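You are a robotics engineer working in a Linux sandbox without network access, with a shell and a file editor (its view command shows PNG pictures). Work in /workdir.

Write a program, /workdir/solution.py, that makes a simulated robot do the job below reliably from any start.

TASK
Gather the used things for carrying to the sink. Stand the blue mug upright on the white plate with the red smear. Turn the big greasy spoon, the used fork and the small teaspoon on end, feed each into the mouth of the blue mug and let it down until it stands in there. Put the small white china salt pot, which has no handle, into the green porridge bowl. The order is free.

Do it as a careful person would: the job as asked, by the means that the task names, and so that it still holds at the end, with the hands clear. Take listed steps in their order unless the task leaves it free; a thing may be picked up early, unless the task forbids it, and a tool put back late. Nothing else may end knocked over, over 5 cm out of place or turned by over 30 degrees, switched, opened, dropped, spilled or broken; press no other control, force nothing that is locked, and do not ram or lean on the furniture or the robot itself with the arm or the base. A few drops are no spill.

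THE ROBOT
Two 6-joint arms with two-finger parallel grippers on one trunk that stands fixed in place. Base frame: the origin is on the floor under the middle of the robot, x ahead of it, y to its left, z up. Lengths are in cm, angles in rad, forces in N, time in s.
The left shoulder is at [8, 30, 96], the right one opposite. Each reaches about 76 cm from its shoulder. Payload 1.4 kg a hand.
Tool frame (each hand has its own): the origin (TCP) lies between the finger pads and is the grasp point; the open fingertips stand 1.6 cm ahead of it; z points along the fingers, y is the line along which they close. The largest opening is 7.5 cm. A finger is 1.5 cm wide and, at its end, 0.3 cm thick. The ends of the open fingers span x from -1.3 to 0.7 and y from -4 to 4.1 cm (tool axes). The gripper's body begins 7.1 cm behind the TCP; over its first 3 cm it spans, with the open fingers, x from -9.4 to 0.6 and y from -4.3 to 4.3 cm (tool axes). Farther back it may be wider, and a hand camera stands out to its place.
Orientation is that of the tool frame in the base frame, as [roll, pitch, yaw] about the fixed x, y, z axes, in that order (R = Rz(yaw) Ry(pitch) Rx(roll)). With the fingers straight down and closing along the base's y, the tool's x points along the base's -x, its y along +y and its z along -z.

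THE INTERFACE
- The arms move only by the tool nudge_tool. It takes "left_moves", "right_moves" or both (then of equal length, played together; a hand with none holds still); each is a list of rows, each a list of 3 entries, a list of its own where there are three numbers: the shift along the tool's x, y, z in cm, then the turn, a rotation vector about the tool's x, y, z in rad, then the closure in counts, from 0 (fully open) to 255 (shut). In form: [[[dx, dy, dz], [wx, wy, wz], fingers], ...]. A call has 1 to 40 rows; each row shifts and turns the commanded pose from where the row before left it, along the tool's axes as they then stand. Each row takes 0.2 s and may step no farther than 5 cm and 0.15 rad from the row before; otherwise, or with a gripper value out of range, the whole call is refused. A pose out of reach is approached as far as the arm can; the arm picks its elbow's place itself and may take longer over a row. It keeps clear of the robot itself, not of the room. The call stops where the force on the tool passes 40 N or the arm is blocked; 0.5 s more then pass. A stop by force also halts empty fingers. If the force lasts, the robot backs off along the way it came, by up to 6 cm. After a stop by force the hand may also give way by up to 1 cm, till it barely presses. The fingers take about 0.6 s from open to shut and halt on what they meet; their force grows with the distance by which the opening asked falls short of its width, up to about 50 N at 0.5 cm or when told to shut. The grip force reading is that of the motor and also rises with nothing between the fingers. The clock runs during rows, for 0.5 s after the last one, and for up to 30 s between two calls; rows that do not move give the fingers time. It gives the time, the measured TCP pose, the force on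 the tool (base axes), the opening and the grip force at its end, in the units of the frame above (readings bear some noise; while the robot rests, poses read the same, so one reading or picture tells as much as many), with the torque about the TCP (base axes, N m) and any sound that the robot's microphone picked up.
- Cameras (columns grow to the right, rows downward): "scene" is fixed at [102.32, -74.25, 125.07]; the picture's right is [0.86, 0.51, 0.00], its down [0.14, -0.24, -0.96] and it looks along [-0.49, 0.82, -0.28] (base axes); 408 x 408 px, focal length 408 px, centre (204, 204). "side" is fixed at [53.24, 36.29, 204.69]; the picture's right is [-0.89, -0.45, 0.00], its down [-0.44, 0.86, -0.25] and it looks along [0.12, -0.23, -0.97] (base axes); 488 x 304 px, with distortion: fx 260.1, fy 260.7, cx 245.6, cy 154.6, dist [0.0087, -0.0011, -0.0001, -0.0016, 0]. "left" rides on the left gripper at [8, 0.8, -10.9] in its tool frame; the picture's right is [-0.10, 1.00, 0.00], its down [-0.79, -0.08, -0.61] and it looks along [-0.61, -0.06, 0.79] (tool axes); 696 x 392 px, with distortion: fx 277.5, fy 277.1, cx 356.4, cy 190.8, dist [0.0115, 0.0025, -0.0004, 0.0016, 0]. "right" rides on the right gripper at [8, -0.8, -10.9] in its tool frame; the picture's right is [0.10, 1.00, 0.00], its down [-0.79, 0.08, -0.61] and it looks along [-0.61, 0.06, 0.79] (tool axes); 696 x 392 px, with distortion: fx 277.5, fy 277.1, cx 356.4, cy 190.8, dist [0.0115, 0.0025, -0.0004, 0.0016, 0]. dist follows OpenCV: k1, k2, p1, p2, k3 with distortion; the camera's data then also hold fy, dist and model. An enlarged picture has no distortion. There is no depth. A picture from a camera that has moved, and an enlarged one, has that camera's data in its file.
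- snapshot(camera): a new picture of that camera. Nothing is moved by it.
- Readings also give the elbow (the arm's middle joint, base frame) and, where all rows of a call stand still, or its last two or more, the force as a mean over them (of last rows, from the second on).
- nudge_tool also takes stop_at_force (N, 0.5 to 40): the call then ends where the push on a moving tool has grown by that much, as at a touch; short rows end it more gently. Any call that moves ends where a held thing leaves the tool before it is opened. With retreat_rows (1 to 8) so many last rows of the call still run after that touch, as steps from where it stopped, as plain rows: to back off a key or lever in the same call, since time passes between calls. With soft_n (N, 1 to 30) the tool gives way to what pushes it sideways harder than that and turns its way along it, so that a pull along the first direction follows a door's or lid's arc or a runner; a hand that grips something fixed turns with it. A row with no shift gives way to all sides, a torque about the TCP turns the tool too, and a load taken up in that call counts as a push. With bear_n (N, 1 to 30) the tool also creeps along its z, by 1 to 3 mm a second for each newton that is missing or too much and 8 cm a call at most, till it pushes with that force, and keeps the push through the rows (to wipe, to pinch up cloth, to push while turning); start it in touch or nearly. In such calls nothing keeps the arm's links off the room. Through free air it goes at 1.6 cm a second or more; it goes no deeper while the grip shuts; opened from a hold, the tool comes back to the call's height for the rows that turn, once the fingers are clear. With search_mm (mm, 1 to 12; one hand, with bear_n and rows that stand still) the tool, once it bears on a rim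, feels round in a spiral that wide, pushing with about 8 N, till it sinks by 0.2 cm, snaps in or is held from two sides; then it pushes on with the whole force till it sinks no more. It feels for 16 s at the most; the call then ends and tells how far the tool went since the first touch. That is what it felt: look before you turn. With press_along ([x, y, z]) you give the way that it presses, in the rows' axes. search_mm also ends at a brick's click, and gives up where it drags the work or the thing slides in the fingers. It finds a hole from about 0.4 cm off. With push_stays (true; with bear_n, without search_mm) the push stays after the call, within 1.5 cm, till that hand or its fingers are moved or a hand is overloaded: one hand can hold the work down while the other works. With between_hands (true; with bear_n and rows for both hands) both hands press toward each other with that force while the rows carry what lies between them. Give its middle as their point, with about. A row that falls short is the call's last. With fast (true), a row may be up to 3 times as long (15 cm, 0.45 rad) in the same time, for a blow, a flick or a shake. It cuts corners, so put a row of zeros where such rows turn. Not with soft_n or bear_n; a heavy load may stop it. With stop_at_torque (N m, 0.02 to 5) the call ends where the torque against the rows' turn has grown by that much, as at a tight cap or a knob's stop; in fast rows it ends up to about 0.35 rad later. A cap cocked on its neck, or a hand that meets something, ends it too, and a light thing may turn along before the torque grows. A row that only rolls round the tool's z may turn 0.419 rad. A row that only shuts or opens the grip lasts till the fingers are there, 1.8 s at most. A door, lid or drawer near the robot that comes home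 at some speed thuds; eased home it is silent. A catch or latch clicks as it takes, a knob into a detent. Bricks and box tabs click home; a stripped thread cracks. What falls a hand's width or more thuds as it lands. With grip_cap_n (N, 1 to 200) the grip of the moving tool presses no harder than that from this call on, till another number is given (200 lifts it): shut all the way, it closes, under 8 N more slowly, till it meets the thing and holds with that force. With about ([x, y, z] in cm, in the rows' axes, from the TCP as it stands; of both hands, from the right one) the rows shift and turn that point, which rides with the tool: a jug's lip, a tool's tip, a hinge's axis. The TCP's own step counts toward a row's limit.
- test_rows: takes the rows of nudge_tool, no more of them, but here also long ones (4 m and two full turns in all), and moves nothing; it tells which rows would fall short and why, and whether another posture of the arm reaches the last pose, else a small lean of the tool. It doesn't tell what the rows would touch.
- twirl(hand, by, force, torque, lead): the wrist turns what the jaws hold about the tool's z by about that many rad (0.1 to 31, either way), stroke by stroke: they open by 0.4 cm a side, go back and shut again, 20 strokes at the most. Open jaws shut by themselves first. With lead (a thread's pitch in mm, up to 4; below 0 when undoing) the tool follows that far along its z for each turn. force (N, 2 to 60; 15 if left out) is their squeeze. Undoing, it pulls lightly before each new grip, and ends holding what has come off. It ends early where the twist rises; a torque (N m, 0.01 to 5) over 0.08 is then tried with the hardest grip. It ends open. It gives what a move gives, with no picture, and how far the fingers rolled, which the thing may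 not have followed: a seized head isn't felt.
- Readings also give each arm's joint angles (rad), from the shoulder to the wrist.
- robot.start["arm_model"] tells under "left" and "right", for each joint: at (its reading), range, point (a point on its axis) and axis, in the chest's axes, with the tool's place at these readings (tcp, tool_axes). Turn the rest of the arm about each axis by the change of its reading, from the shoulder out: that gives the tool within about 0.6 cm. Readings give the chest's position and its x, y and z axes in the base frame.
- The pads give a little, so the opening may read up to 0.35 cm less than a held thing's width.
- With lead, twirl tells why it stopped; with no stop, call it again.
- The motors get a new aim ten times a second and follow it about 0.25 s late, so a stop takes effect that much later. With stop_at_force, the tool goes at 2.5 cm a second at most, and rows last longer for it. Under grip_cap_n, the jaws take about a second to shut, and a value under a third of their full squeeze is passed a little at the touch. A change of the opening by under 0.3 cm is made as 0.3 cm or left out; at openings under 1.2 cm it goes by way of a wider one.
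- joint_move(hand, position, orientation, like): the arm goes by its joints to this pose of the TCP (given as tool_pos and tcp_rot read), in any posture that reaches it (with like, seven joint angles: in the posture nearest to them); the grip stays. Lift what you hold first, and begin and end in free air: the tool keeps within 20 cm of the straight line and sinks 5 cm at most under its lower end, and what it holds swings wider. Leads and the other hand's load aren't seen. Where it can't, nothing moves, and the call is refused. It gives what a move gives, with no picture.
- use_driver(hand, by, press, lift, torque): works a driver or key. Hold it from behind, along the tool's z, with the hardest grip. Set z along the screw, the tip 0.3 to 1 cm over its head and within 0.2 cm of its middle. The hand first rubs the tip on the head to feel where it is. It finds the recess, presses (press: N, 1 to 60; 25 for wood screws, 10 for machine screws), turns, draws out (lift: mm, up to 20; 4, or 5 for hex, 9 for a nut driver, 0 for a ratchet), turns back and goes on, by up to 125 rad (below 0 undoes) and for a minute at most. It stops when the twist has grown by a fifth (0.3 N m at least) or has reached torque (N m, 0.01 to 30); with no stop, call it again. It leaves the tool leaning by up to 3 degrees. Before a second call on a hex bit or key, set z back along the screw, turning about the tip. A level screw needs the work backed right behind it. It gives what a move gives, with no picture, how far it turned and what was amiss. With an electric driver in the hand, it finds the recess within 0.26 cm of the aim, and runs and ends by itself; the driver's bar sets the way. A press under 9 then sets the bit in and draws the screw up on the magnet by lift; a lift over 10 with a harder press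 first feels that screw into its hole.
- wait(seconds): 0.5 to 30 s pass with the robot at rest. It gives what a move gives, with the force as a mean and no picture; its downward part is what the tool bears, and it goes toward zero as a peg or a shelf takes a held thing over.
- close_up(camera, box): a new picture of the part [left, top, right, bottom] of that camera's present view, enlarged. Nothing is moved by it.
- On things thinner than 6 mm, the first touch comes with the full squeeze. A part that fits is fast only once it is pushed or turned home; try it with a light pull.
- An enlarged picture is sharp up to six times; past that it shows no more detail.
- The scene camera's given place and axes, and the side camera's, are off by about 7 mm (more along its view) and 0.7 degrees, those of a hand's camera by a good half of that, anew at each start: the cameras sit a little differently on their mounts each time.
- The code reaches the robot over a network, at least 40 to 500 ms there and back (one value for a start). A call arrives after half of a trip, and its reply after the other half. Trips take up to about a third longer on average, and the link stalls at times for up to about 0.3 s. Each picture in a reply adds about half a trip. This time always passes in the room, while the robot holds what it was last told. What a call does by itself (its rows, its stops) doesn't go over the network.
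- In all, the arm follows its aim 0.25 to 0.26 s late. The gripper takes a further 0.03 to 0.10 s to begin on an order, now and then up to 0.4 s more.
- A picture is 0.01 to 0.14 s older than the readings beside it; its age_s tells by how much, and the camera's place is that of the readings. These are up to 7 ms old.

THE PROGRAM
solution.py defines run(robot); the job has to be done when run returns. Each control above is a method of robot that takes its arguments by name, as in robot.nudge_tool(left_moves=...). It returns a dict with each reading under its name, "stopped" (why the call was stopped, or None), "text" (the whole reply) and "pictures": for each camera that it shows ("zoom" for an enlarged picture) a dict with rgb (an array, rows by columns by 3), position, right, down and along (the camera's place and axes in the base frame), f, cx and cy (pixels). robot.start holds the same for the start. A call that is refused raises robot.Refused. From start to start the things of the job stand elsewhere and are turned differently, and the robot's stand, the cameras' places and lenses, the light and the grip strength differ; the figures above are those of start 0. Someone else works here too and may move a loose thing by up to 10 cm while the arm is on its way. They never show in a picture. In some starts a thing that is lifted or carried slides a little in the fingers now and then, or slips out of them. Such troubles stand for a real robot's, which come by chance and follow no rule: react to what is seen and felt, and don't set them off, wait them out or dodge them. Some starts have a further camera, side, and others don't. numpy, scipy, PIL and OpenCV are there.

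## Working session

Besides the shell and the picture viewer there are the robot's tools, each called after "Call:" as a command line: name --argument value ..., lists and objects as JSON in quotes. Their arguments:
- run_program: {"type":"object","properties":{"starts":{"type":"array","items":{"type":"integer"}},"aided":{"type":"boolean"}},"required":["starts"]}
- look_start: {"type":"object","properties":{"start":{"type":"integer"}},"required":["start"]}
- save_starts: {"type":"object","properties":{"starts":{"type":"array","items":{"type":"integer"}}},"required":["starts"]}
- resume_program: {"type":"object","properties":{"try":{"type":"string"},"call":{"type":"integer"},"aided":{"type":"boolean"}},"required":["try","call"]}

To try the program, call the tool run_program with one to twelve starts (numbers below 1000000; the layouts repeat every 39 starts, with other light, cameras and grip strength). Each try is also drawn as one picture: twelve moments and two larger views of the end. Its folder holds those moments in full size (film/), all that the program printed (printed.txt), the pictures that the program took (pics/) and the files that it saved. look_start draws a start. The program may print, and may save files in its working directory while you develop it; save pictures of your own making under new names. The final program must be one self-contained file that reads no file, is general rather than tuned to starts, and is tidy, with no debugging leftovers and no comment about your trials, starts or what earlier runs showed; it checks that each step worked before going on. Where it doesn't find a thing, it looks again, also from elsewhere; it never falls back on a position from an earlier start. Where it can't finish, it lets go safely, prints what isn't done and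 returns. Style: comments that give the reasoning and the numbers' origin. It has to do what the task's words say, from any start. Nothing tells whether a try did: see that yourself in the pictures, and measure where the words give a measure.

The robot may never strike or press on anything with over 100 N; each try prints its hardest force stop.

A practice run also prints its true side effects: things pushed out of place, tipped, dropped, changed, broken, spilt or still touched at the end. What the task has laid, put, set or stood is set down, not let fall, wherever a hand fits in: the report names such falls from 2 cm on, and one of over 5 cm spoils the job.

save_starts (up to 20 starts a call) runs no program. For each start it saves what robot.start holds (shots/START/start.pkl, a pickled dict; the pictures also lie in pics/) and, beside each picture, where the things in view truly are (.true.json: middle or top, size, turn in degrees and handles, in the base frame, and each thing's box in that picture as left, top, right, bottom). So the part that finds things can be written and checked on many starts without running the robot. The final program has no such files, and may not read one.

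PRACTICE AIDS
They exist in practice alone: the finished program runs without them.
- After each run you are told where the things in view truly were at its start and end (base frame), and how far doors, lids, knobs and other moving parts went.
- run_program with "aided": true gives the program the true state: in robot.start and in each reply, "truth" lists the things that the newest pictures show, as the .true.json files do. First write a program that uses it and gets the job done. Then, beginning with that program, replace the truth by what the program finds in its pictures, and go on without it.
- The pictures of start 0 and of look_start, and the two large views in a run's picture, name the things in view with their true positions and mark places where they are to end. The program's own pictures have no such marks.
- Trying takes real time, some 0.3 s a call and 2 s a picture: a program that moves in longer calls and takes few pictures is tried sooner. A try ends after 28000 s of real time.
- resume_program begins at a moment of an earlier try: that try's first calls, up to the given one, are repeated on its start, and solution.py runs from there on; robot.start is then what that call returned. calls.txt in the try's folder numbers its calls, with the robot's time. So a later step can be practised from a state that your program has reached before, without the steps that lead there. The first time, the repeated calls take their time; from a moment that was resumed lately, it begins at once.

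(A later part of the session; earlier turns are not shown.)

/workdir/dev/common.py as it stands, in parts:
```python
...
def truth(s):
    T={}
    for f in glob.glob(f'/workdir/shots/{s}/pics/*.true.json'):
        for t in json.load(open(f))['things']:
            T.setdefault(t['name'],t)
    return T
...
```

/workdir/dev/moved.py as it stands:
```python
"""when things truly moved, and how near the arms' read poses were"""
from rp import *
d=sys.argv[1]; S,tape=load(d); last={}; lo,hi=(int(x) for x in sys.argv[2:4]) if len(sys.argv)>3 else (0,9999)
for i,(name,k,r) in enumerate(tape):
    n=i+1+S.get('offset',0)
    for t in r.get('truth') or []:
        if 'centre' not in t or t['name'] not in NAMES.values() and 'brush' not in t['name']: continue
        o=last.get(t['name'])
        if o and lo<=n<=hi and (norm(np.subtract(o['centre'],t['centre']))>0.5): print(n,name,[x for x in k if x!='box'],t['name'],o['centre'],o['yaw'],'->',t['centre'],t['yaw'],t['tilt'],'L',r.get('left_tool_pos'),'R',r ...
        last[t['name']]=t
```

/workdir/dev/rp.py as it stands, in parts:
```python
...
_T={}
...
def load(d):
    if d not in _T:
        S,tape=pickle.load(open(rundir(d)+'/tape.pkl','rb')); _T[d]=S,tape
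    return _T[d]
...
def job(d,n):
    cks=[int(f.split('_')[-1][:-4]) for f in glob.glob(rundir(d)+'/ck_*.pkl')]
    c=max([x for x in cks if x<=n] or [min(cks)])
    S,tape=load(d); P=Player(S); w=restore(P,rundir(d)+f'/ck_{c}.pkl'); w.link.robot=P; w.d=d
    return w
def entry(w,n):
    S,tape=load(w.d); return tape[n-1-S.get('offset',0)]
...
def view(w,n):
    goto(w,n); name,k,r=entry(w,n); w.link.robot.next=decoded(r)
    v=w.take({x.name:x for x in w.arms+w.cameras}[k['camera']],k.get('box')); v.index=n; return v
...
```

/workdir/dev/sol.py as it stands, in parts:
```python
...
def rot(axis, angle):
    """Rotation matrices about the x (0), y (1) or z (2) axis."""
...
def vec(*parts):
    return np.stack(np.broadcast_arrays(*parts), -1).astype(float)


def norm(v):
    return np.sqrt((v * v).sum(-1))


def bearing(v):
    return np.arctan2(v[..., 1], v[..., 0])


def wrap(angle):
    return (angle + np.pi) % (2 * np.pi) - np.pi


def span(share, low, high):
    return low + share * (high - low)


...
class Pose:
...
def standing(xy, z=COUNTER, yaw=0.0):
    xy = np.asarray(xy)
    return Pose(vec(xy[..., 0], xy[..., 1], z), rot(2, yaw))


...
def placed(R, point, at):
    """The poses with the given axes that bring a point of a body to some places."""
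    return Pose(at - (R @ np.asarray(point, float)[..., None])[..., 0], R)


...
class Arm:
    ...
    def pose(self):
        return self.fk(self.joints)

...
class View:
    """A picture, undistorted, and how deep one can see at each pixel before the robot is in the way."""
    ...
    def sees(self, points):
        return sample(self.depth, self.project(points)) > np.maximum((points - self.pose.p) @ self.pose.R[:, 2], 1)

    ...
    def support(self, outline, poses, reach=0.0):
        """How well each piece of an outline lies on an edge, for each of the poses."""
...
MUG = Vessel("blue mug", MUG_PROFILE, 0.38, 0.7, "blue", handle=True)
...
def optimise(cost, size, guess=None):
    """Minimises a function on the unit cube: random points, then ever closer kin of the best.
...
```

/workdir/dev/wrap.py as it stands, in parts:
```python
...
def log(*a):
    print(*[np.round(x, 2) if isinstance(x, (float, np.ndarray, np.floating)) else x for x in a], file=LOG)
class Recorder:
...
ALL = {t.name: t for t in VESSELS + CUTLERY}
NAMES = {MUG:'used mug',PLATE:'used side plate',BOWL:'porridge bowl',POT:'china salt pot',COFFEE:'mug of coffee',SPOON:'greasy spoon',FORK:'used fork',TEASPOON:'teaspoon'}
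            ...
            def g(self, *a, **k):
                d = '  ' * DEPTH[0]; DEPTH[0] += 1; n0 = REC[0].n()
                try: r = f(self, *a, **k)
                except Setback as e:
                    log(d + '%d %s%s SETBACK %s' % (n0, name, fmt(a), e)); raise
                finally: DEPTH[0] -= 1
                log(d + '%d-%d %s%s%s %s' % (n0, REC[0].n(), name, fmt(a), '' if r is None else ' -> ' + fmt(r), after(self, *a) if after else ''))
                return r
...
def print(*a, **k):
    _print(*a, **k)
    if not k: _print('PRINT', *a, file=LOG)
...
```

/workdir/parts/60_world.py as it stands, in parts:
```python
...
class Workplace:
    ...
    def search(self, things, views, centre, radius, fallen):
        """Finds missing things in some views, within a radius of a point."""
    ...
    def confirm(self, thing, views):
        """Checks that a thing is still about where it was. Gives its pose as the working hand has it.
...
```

View /workdir/dev/m.png

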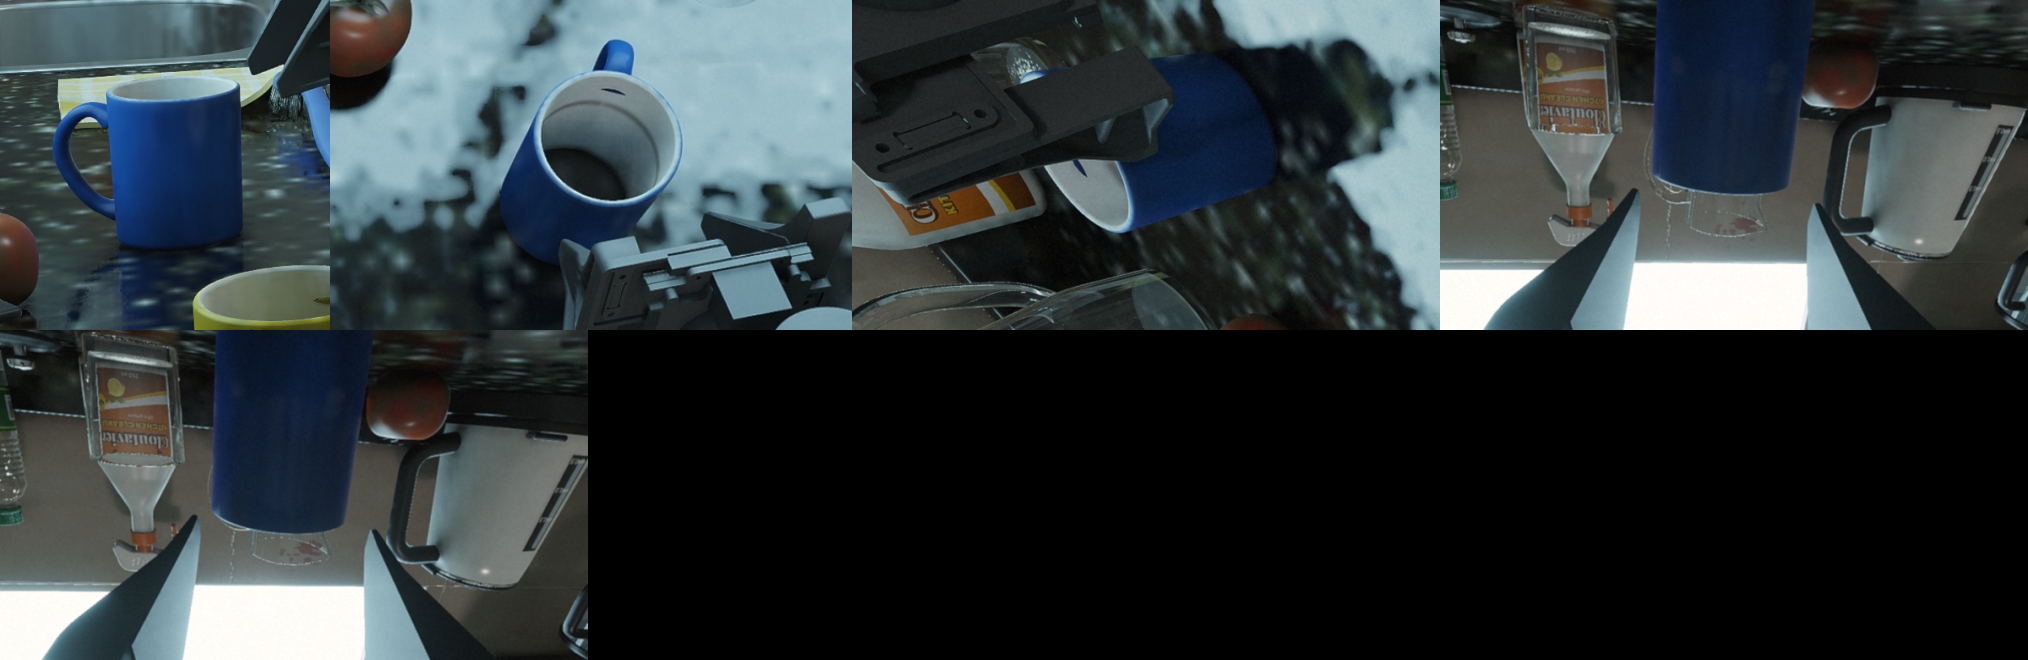

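```bash
cd /workdir; for r in 107 108; do n=$(grep -n 'PRINT' runs/016_start$r/log.txt | head -1 | cut -d: -f1); dev/lg 016_start$r $((n-9)) $((n+8)) 'touch_down'| cut -c1-170; echo; done; cd dev; python3 moved.py 016_start108 40 400| grep spoon | head -8 | cut -c1-200; cd ..;  n=$(grep -n 'PRINT' runs/016_start91/log.txt | head -1 | cut -d: -f1); dev/lg 016_start91 $((n-12)) $((n+42)) 'settle'| cut -c1-170
```

```text
BROUGHT blue mug True t 259.7 TRUE [51.1, 1.6, 95.4] y145.0 t0
124-124 plan_grasp(fork) -> (left [47.71 13.62 91.97 y-174 t158.1]) 
 presence fork [50.00 13.32 89.88 y2 t0.0] 0.52 sc:0.54 si:0.77 le:0.50 ri:0.44 ERR [-0.7 0.1 -0.1] y2.0 t0
 132-132 settle off [ 0.11 -0.09 0.06] 0.5
 presence fork [50.23 14.00 89.70 y3 t0.0] 0.05 sc:0.21 si:0.02 le:0.02 ri:0.01 ERR [ 4.6 -3.3 -0.3] y3.0 t0
 124 take_hold(left fork HandleHold [47.71 13.62 91.97 y-174 t158.1]) SETBACK the fork is not where it was
124 pick_up(left fork [47.71 13.62 91.97 y-174 t158.1]) SETBACK the fork is not where it was
PRINT Setback: the fork is not where it was.
136-136 recover() 
 136-138 withdraw(left) 
 138-139 withdraw(right) 
136-152 seek(fork) 
152-152 plan_grasp(fork) -> (left [42.26 17.49 91.66 y-177 t164.0]) 
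 presence fork [44.88 17.43 90.08 y3 t1.0] 0.56 sc:0.59 si:0.68 le:0.54 ri:0.53 ERR [-0.7 0.1 0.1] y3.0 t0

BROUGHT fork True t 307.5 TRUE [59.8, -5.9, 99.4] y151.0 t61
200-200 plan_grasp(big spoon) -> (right [42.06 -20.54 91.69 y82 t179.4]) 
 presence big spoon [42.38 -17.60 89.61 y82 t0.0] 0.55 sc:0.45 si:0.56 le:0.43 ri:0.73 ERR [-0. 0.4 -0.4] y82.0 t0
 208-208 settle off [-0.07 0.07 -0. ] 0.3
 presence big spoon [43.14 -17.57 89.72 y86 t0.0] 0.12 sc:0.20 si:0.08 le:0.12 ri:0.07 ERR [-1.4 9.5 -0.3] y83.0 t14
 200 take_hold(right big spoon HandleHold [42.06 -20.54 91.69 y82 t179.4]) SETBACK the big spoon is not where it was
200 pick_up(right big spoon [42.06 -20.54 91.69 y82 t179.4]) SETBACK the big spoon is not where it was
PRINT Setback: the big spoon is not where it was.
212-212 recover() 
 212-213 withdraw(left) 
 213-215 withdraw(right) 
212-229 seek(big spoon) 
229-229 plan_grasp(big spoon) -> (right [44.07 -30.42 91.68 y85 t177.7]) 
 presence big spoon [44.39 -26.92 90.04 y85 t0.9] 0.52 sc:0.29 si:0.43 le:0.44 ri:0.85 ERR [-0.1 0.2 0. ] y83.0 t14

208 nudge_tool ['right_moves'] greasy spoon [42.4, -18.0, 90.9] 82.0 -> [44.1, -24.1, 90.9] 83.0 16 L [18.68, 9.48, 130.53] R [41.75, -20.48, 96.06]
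210 close_up ['camera'] greasy spoon [44.1, -24.1, 90.9] 83.0 -> [44.2, -24.7, 90.9] 83.0 11 L None R None
211 close_up ['camera'] greasy spoon [44.2, -24.7, 90.9] 83.0 -> [44.5, -27.1, 90.9] 83.0 13 L None R None
244 nudge_tool ['right_moves'] greasy spoon [44.1, -27.0, 90.9] 83.0 -> [44.2, -27.1, 93.7] 83.0 6 L [20.64, 8.32, 117.46] R [43.58, -30.34, 94.36]
245 nudge_tool ['right_moves'] greasy spoon [44.2, -27.1, 93.7] 83.0 -> [44.2, -27.1, 94.7] 83.0 6 L [20.64, 8.32, 117.45] R [43.62, -30.32, 95.41]
251 nudge_tool ['right_moves'] greasy spoon [44.3, -27.1, 94.7] 83.0 -> [58.1, -4.9, 113.0] 173.0 81 L [27.45, 10.69, 120.13] R [58.6, -5.23, 116.12]
252 nudge_tool ['right_moves'] greasy spoon [58.1, -4.9, 113.0] 173.0 -> [58.3, -4.4, 112.3] 174.0 81 L [27.45, 10.69, 120.13] R [58.91, -4.73, 115.54]
257 nudge_tool ['right_moves'] greasy spoon [58.4, -4.4, 112.4] 174.0 -> [58.7, -4.8, 113.1] 172.0 81 L [27.45, 10.69, 120.15] R [59.18, -5.09, 116.24]
BROUGHT teaspoon False t 436.4 TRUE [45.2, -33.7, 90.7] y131.0 t13
239-239 plan_grasp(teaspoon) -> (right [48.05 -36.53 91.63 y133 t169.2]) 
 presence teaspoon [45.21 -33.62 90.27 y132 t0.0] 0.46 sc:0.50 si:0.44 le:0.32 ri:0.60 ERR [0. 0.1 0.3] y131.0 t13
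 presence teaspoon [45.30 -33.78 89.96 y134 t0.0] 0.52 sc:0.45 si:0.40 le:0.36 ri:0.76 ERR [ 0.1 -0.1 -0. ] y131.0 t13
 260-261 touch_down(2 1.80) at [48.15 -36.77 92.15 y134 t167.7] gap 0.10
 239 take_hold(right teaspoon HandleHold [48.05 -36.53 91.63 y133 t169.2]) SETBACK the teaspoon is not between the jaws
239 pick_up(right teaspoon [48.05 -36.53 91.63 y133 t169.2]) SETBACK the teaspoon is not between the jaws
PRINT Setback: the teaspoon is not between the jaws.
261-263 recover() 
 263-264 withdraw(left) 
 264-266 withdraw(right) 
263 seek(teaspoon) SETBACK the teaspoon cannot be found
PRINT Setback: the teaspoon cannot be found.
334-334 recover() 
 334-334 withdraw(left) 
 334-334 withdraw(right) 
334-368 seek(teaspoon) 
368-368 plan_grasp(teaspoon) -> (right [48.03 -37.93 91.63 y139 t169.9]) 
 presence teaspoon [44.21 -34.85 91.07 y141 t145.5] 0.53 sc:0.53 si:0.51 le:0.36 ri:0.78 ERR [ 0.1 0.2 -0.1] y140.0 t159
 presence teaspoon [44.41 -35.03 91.21 y142 t142.0] 0.57 sc:0.54 si:0.44 le:0.41 ri:0.79 ERR [0.4 0. 0.1] y140.0 t159
 384-385 touch_down(2 1.80) at [48.10 -38.11 91.88 y139 t161.8] gap 0.77
 368-385 take_hold(right teaspoon HandleHold [48.03 -37.93 91.63 y139 t169.9]) 
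 presence teaspoon [44.00 -35.28 95.07 y144 t132.6] 0.44 sc:0.46 si:0.53 le:0.39 ri:0.44 ERR [0.1 0. 0.1] y143.0 t158
 391-391 measure_load grasp p[ 5. -0.55 -0.5 ] r[-35. 15. 3.] gap 0.77
 391-391 plan_homing(right) 0.78 [56.57 -0.56 98.35 y-178 t104.2] [56.57 -0.56 110.15 y-178 t104.2]) 
 presence teaspoon [56.55 0.36 110.53 y-180 t111.0] 0.33 sc:0.37 si:0.25 le:0.39 ri:0.29 ERR [ 0.1 0.6 -0. ] y178.0 t109
 presence teaspoon [56.40 0.35 110.74 y-168 t110.1] 0.43 sc:0.51 si:0.36 le:0.31 ri:0.47 ERR [-0. 0.5 0.2] y178.0 t109
 397-397 measure_load grasp p[ 4.58 0.36 -0.76] r[-13. 19. -3.] gap 0.77
 presence blue mug [57.28 0.73 90.58 y-112 t0.0] 0.43 sc:0.55 si:0.40 le:0.38 ri:0.00 ERR [-0. 0.1 -0.1] y-111.0 t0
 397-397 plan_homing(right) 1.54 [56.63 -0.54 98.35 y-178 t104.2] [56.63 -0.54 110.15 y-178 t104.2]) 
 401-402 touch_down(1 7.00) at [57.41 -1.51 104.11 y91 t86.8] gap 0.77
 402-403 touch_down(2 1.29) at [57.44 -1.47 104.02 y84 t85.3] gap 0.77
 399-403 lower(right [56.63 -0.54 98.35 y-178 t104.2] 7.00 3.50) gap 0.77
 presence blue mug [57.38 0.62 90.41 y-112 t0.0] 0.43 sc:0.53 si:0.36 le:0.32 ri:0.53 ERR [ 0.1 -0. -0.3] y-111.0 t0
 in mug 0.41 before 0.12 ERR [ 0.1 0.6 -0.4] y158.0 t119
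BROUGHT teaspoon True t 849.6 TRUE [57.9, -0.9, 97.7] y158.0 t119
```

```bash
cd /workdir; mkdir -p bak/parts_d; cp parts/*.py bak/parts_d/; cat dev/sub.py dev/build.sh; cd dev; cat > t_stood.py <<'E'
"""true resting poses in the mug against the planned lean"""
from rp import *
import re
for d in sorted(glob.glob('/workdir/runs/01[46]_*')):
    if not os.path.exists(d+'/tape.pkl') or d.endswith('81'): continue
    L=open(d+'/log.txt').read().split('\n'); S,tape=pickle.load(open(d+'/tape.pkl','rb')); out=[]
    for i,l in enumerate(L):
        m=re.search(r'(\d+)-(\d+) lower\((\w+) \[(.*?)\] 7.00',l)
        if not m: continue
        n=int(m[2]); g=m[4].split(); planned=float(g[3][1:]); 
        b=next((x for x in L[i:] if x.startswith('BROUGHT')),None)
        if not b: continue
        name=b[8:].split(' True')[0].split(' False')[0]; th=ALL[name]
        tr={}
        for nm,k,r in tape[:n+7]:
            for t in r.get('truth') or []: tr[t['name']]=t
        mug=tr['used mug']; a=np.radians(mug['yaw']); c=np.array(mug['centre'])-1.9*np.array([np.cos(a),np.sin(a),0]); t=tr[NAMES[th]]
        off=np.array(t['centre'])-c
        out.append('%s plan %.0f true %.0f (bearing %.0f) off r%.1f b%.0f z%.1f'%(name[:4],np.degrees(wrap(np.radians(planned)+np.pi)),np.degrees(wrap(np.radians(t['yaw'])+np.pi)),np.degrees(bearing(c)),norm(off[:2]),np.degrees(bearing(off)),t['centre'][2]))
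    print(d[-12:],' | '.join(out))
E
python3 t_stood.py
```

```text
def sub(f,a,b):
    f='/workdir/parts/'+f; s=open(f).read(); assert s.count(a)==1,(f,a,s.count(a)); open(f,'w').write(s.replace(a,b))

def cut(f,a,b,new):
    f='/workdir/parts/'+f; s=open(f).read(); assert s.count(a)==1,(a,s.count(a)); i=s.index(a); j=s.index(b,i) if b else len(s); open(f,'w').write(s[:i]+new+s[j:])
#!/bin/bash
# build.sh [experiment file]: joins the parts; with an experiment, adds the recorder and it
cd /workdir
cat parts/*.py > dev/sol.py
if [ -n "$1" ]; then cat parts/*.py dev/wrap.py dev/$1 > solution.py; else cp dev/sol.py solution.py; fi
s/014_start0 fork plan 15 true -49 (bearing 12) off r2.8 b-49 z99.4 | big  plan 9 true -15 (bearing 12) off r3.0 b-7 z99.2 | teas plan 9 true 95 (bearing 12) off r1.5 b-127 z98.2
/014_start10 fork plan 12 true -27 (bearing 8) off r2.6 b-23 z99.4 | big  plan 9 true -8 (bearing 8) off r2.9 b3 z99.2 | teas plan -19 true -45 (bearing 8) off r1.6 b-94 z97.6
/014_start38 fork plan -34 true -91 (bearing -35) off r2.8 b-88 z99.4 | big  plan -32 true -74 (bearing -35) off r3.0 b-61 z99.2 | teas plan -33 true -53 (bearing -35) off r1.8 b-8 z97.7
016_start100 fork plan -44 true -68 (bearing -45) off r2.5 b-67 z99.4
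016_start108 fork plan 2 true -29 (bearing -4) off r2.7 b-32 z99.4 | big  plan -2 true -13 (bearing -4) off r2.8 b-8 z99.2 | teas plan -2 true -3 (bearing -5) off r1.1 b20 z97.5
016_start110 fork plan -8 true -18 (bearing -4) off r2.6 b-15 z99.4 | big  plan -7 true -6 (bearing -4) off r2.8 b2 z99.2 | teas plan 0 true 5 (bearing -4) off r1.2 b36 z97.5
016_start114 fork plan 11 true 38 (bearing -10) off r2.7 b31 z99.5 | big  plan -8 true 3 (bearing -10) off r2.8 b-5 z99.1 | teas plan 1 true 7 (bearing -10) off r0.9 b-38 z97.7
/016_start84 fork plan 8 true -43 (bearing 3) off r2.7 b-45 z99.4 | big  plan 7 true -11 (bearing 3) off r2.9 b-2 z99.2 | teas plan 7 true 0 (bearing 3) off r1.3 b33 z97.7
/016_start88 fork plan 10 true 6 (bearing 9) off r2.6 b5 z99.4 | big  plan 9 true 19 (bearing 9) off r2.8 b33 z99.2 | teas plan 13 true 22 (bearing 9) off r0.9 b53 z97.7
/016_start89 fork plan 15 true -39 (bearing 5) off r2.6 b-39 z99.4 | big  plan 9 true -6 (bearing 5) off r2.9 b7 z99.2 | teas plan 10 true 4 (bearing 5) off r1.5 b48 z97.7
/016_start90 fork plan 49 true 61 (bearing 49) off r2.5 b57 z99.4 | big  plan 47 true 29 (bearing 49) off r2.7 b8 z99.2 | teas plan 62 true 61 (bearing 49) off r1.7 b121 z97.5
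/016_start91 fork plan -1 true -5 (bearing 1) off r2.6 b-10 z99.4 | big  plan -2 true 4 (bearing 1) off r2.9 b11 z99.1 | teas plan 2 true -22 (bearing 1) off r1.7 b-69 z97.7
/016_start95 fork plan -6 true -35 (bearing -9) off r2.6 b-39 z99.4 | big  plan 0 true -14 (bearing -9) off r2.6 b-3 z99.2 | teas plan -1 true -1 (bearing -9) off r1.2 b39 z97.6
```

```bash
cd /workdir/dev; cat > t_stood2.py <<'E'
"""collects before/after views of insertions"""
from rp import *
import re
cases=[]
for d in sorted(glob.glob('/workdir/runs/01[46]_*')):
    if not os.path.exists(d+'/tape.pkl') or d.endswith('81'): continue
    L=open(d+'/log.txt').read().split('\n'); _T.clear() if '_T' in globals() else None
    import rp; rp._T.clear()
    for i,l in enumerate(L):
        m=re.search(r'(\d+)-(\d+) lower\((\w+) \[(.*?)\] 7.00',l)
        if not m: continue
        n0,n=int(m[1]),int(m[2]); planned=np.radians(float(m[4].split()[3][1:]))+np.pi
        b=next((x for x in L[i:] if x.startswith('BROUGHT')),None)
        name=b[8:].split(' True')[0].split(' False')[0]; th=ALL[name]
        w=job(d,n0); arm=w.arms[m[3]=='right']; w.poses.pop(th,None)
        def group(k,step):
            while entry(w,k)[0]=='nudge_tool': k+=step
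            ks=[]
            while k<=len(load(d)[1]) and entry(w,k)[0]!='nudge_tool': ks.append(k); k+=step
            return sorted(ks)
        before=[view(w,k) for k in group(n0,-1)]; after=[view(w,k) for k in group(n+1,1)[:4]]
        w.confirm(MUG,before); w.confirm(MUG,after); t=w.truth[NAMES[th]]
        def pack(vs): return [(v.source.name,v.rgb,v.depth.astype(np.float16),v.focal,v.centre,np.array(v.pose.p),np.array(v.pose.R)) for v in vs]
        mug=w.truth['used mug']; a=np.radians(mug['yaw']); c=np.array(mug['centre'])-1.9*np.array([np.cos(a),np.sin(a),0])
        pickle.dump((d[-12:],name,arm.name,planned,np.array(w.poses[MUG].p),w.poses[MUG].yaw,pack(before),pack(after),np.array(t['centre'])-c+[0,0,4.72],np.radians(t['yaw'])+np.pi),open('/tmp/ins_%s_%d.pkl'%(d.split('start')[-1],n),'wb'))
E
python3 t_stood2.py; ls /tmp/ins_* | wc -l
cat > t_stood3.py <<'E'
from rp import *
class Src:
    def __init__(s,n): s.name=n
def unpack(vs,mug):
    out=[]
    for name,rgb,depth,focal,centre,p,R in vs:
        v=View.__new__(View); v.source=Src(name); v.rgb=rgb; v.depth=depth.astype(np.float32); v.focal=focal; v.centre=centre; v.pose=Pose(p,R); v.fields={}; v.vessels={MUG:mug}; v.doubt=.5; out.append(v)
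    return out
def stood2(self,u):
    way=rot(2,span(u[:,0],-4,4))
    foot=(way@vec(span(u[:,1],-3,-0.8),span(u[:,2],-1.5,1.5),MUG.floor)[...,None])[...,0]
    down=foot-(way@vec(span(u[:,3],2.6,3.5),0,MUG.height)[...,None])[...,0]
    R=rot(2,bearing(down))@rot(1,np.arctan2(-down[:,2],norm(down[:,:2])))
    return placed(R@rot(0,span(u[:,4],-4,4)),[self.size,0,0.8],foot)
for f in sorted(glob.glob('/tmp/ins_*')):
    d,name,arm,planned,mp,my,before,after,off,yaw=pickle.load(open(f,'rb')); th=ALL[name]; mug=standing(mp,mp[2],my)
    before,after=unpack(before,mug),unpack(after,mug); res=[]
    handle=th.edges[th.edges[:,0,0]<th.size-MUG.height]
    for mode in (0,1,2,3):
        B,A=([v for v in g if v.source.name!=arm and (mode<3 or v.source.name!='side')] for g in (before,after))
        st=th.stood if mode<2 else (lambda u: stood2(th,u))
        def loss(u):
            poses=mug*st(u); mid=poses(handle.mean(1))
            now=[(v.support(handle,poses,0.15)*(v.sees(mid) if mode else 1)).mean(-1) for v in A]
            then=[(v.support(handle,poses,0.15)*(v.sees(mid) if mode else 1)).mean(-1) for v in B]
            return (sum(then)-sum(now))/len(A)
        c,u=optimise(loss,5); p=mug*st(u[None])[0]
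        res.append('%.2f %4.0f'%(-c,np.degrees(wrap(p.yaw+np.pi-yaw))))
    print(d,'%-9s'%name,' | '.join(res),[v.source.name[:2] for v in after])
E
python3 t_stood3.py
```

```text
37
s/014_start0 fork      0.60    6 | 0.61    8 | 0.67    6 | 0.74    9 ['sc', 'si', 'le', 'ri']
s/014_start0 big spoon 0.62   -4 | 0.62   -4 | 0.52   -1 | 0.80  -31 ['sc', 'si', 'le', 'ri']
s/014_start0 teaspoon  0.61   11 | 0.60   82 | 0.56   23 | 0.78   21 ['sc', 'si', 'le', 'ri']
016_start100 fork      0.42   -4 | 0.40    6 | 0.42    5 | 0.43   30 ['sc', 'si', 'le', 'ri']
016_start108 fork      0.84    5 | 0.83    5 | 0.84    5 | 0.92    2 ['sc', 'si', 'le', 'ri']
016_start108 big spoon 0.59    3 | 0.41  -33 | 0.49    3 | 0.44  156 ['sc', 'si', 'le', 'ri']
016_start108 teaspoon  0.57   -5 | 0.52   -6 | 0.53  -10 | 0.69   -1 ['sc', 'si', 'le', 'ri']
/014_start10 fork      0.71    2 | 0.69    3 | 0.75    1 | 0.81    5 ['sc', 'si', 'le', 'ri']
/014_start10 big spoon 0.54    1 | 0.59   -0 | 0.42   12 | 0.39   19 ['sc', 'si', 'le', 'ri']
/014_start10 teaspoon  0.57    5 | 0.53    4 | 0.48  -11 | 0.58   41 ['sc', 'si', 'le', 'ri']
016_start110 fork      0.68   -1 | 0.67   -0 | 0.64   -2 | 0.71   -1 ['sc', 'si', 'le', 'ri']
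016_start110 big spoon 0.79    2 | 0.68    0 | 0.49   -4 | 0.48  -14 ['sc', 'si', 'le', 'ri']
016_start110 teaspoon  0.60    3 | 0.68    2 | 0.64    9 | 0.66   -0 ['sc', 'si', 'le', 'ri']
016_start114 fork      0.74    3 | 0.59 -129 | 0.63  -15 | 0.63  -15 ['sc', 'le', 'ri']
016_start114 big spoon 0.91   18 | 0.83   18 | 0.77   23 | 0.77   23 ['sc', 'le', 'ri']
016_start114 teaspoon  0.82   64 | 0.80  -12 | 0.87    2 | 0.86    1 ['sc', 'le', 'ri']
/014_start38 fork      0.52   13 | 0.47   -1 | 0.47   -6 | 0.41    3 ['sc', 'si', 'le', 'ri']
/014_start38 big spoon 0.54   -2 | 0.53   -0 | 0.36    3 | 0.25   12 ['sc', 'si', 'le', 'ri']
/014_start38 teaspoon  0.67   -7 | 0.77    8 | 0.77    8 | 0.76    7 ['sc', 'si', 'le', 'ri']
/016_start84 fork      0.77    9 | 0.77    9 | 0.69   -2 | 0.73    3 ['sc', 'si', 'le', 'ri']
/016_start84 big spoon 0.44  150 | 0.38   -3 | 0.41   -4 | 0.40  168 ['sc', 'si', 'le', 'ri']
/016_start84 teaspoon  0.63    6 | 0.60    9 | 0.60    9 | 0.62   13 ['sc', 'si', 'le', 'ri']
/016_start88 fork      0.92   -0 | 0.88   -3 | 0.85    1 | 0.85   -2 ['sc', 'le', 'ri']
/016_start88 big spoon 0.88    1 | 0.87    2 | 0.87    2 | 0.84    2 ['sc', 'le', 'ri']
/016_start88 teaspoon  0.77    6 | 0.77    7 | 0.76    9 | 0.74   12 ['sc', 'le', 'ri']
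/016_start89 fork      0.73    7 | 0.70   -2 | 0.66   -1 | 0.74    4 ['sc', 'si', 'le', 'ri']
/016_start89 big spoon 0.55   -4 | 0.51   -3 | 0.58   -0 | 0.46  179 ['sc', 'si', 'le', 'ri']
/016_start89 teaspoon  0.63    2 | 0.37   43 | 0.44    2 | 0.33 -108 ['sc', 'si', 'le', 'ri']
/016_start90 fork      0.36  179 | 0.37  158 | 0.34    5 | 0.51  -39 ['sc', 'si', 'le', 'ri']
/016_start90 big spoon 0.67   -7 | 0.69   -6 | 0.68  -10 | 0.73   -3 ['sc', 'si', 'le', 'ri']
/016_start90 teaspoon  0.53   26 | 0.49   22 | 0.48  -22 | 0.64  -52 ['sc', 'si', 'le', 'ri']
/016_start91 fork      0.52    3 | 0.44    4 | 0.45    7 | 0.55  -38 ['sc', 'si', 'le', 'ri']
/016_start91 big spoon 0.65   10 | 0.61   10 | 0.48   14 | 0.46  -75 ['sc', 'si', 'le', 'ri']
/016_start91 teaspoon  0.59  -27 | 0.58  -28 | 0.65   -4 | 0.62 -168 ['sc', 'si', 'le', 'ri']
/016_start95 fork      0.71    5 | 0.73   12 | 0.65    9 | 0.71    7 ['sc', 'le', 'ri']
/016_start95 big spoon 0.56    6 | 0.68   -6 | 0.65   -2 | 0.65   -2 ['sc', 'le', 'ri']
/016_start95 teaspoon  0.63   -4 | 0.51  135 | 0.59   -3 | 0.60   -4 ['sc', 'le', 'ri']
```

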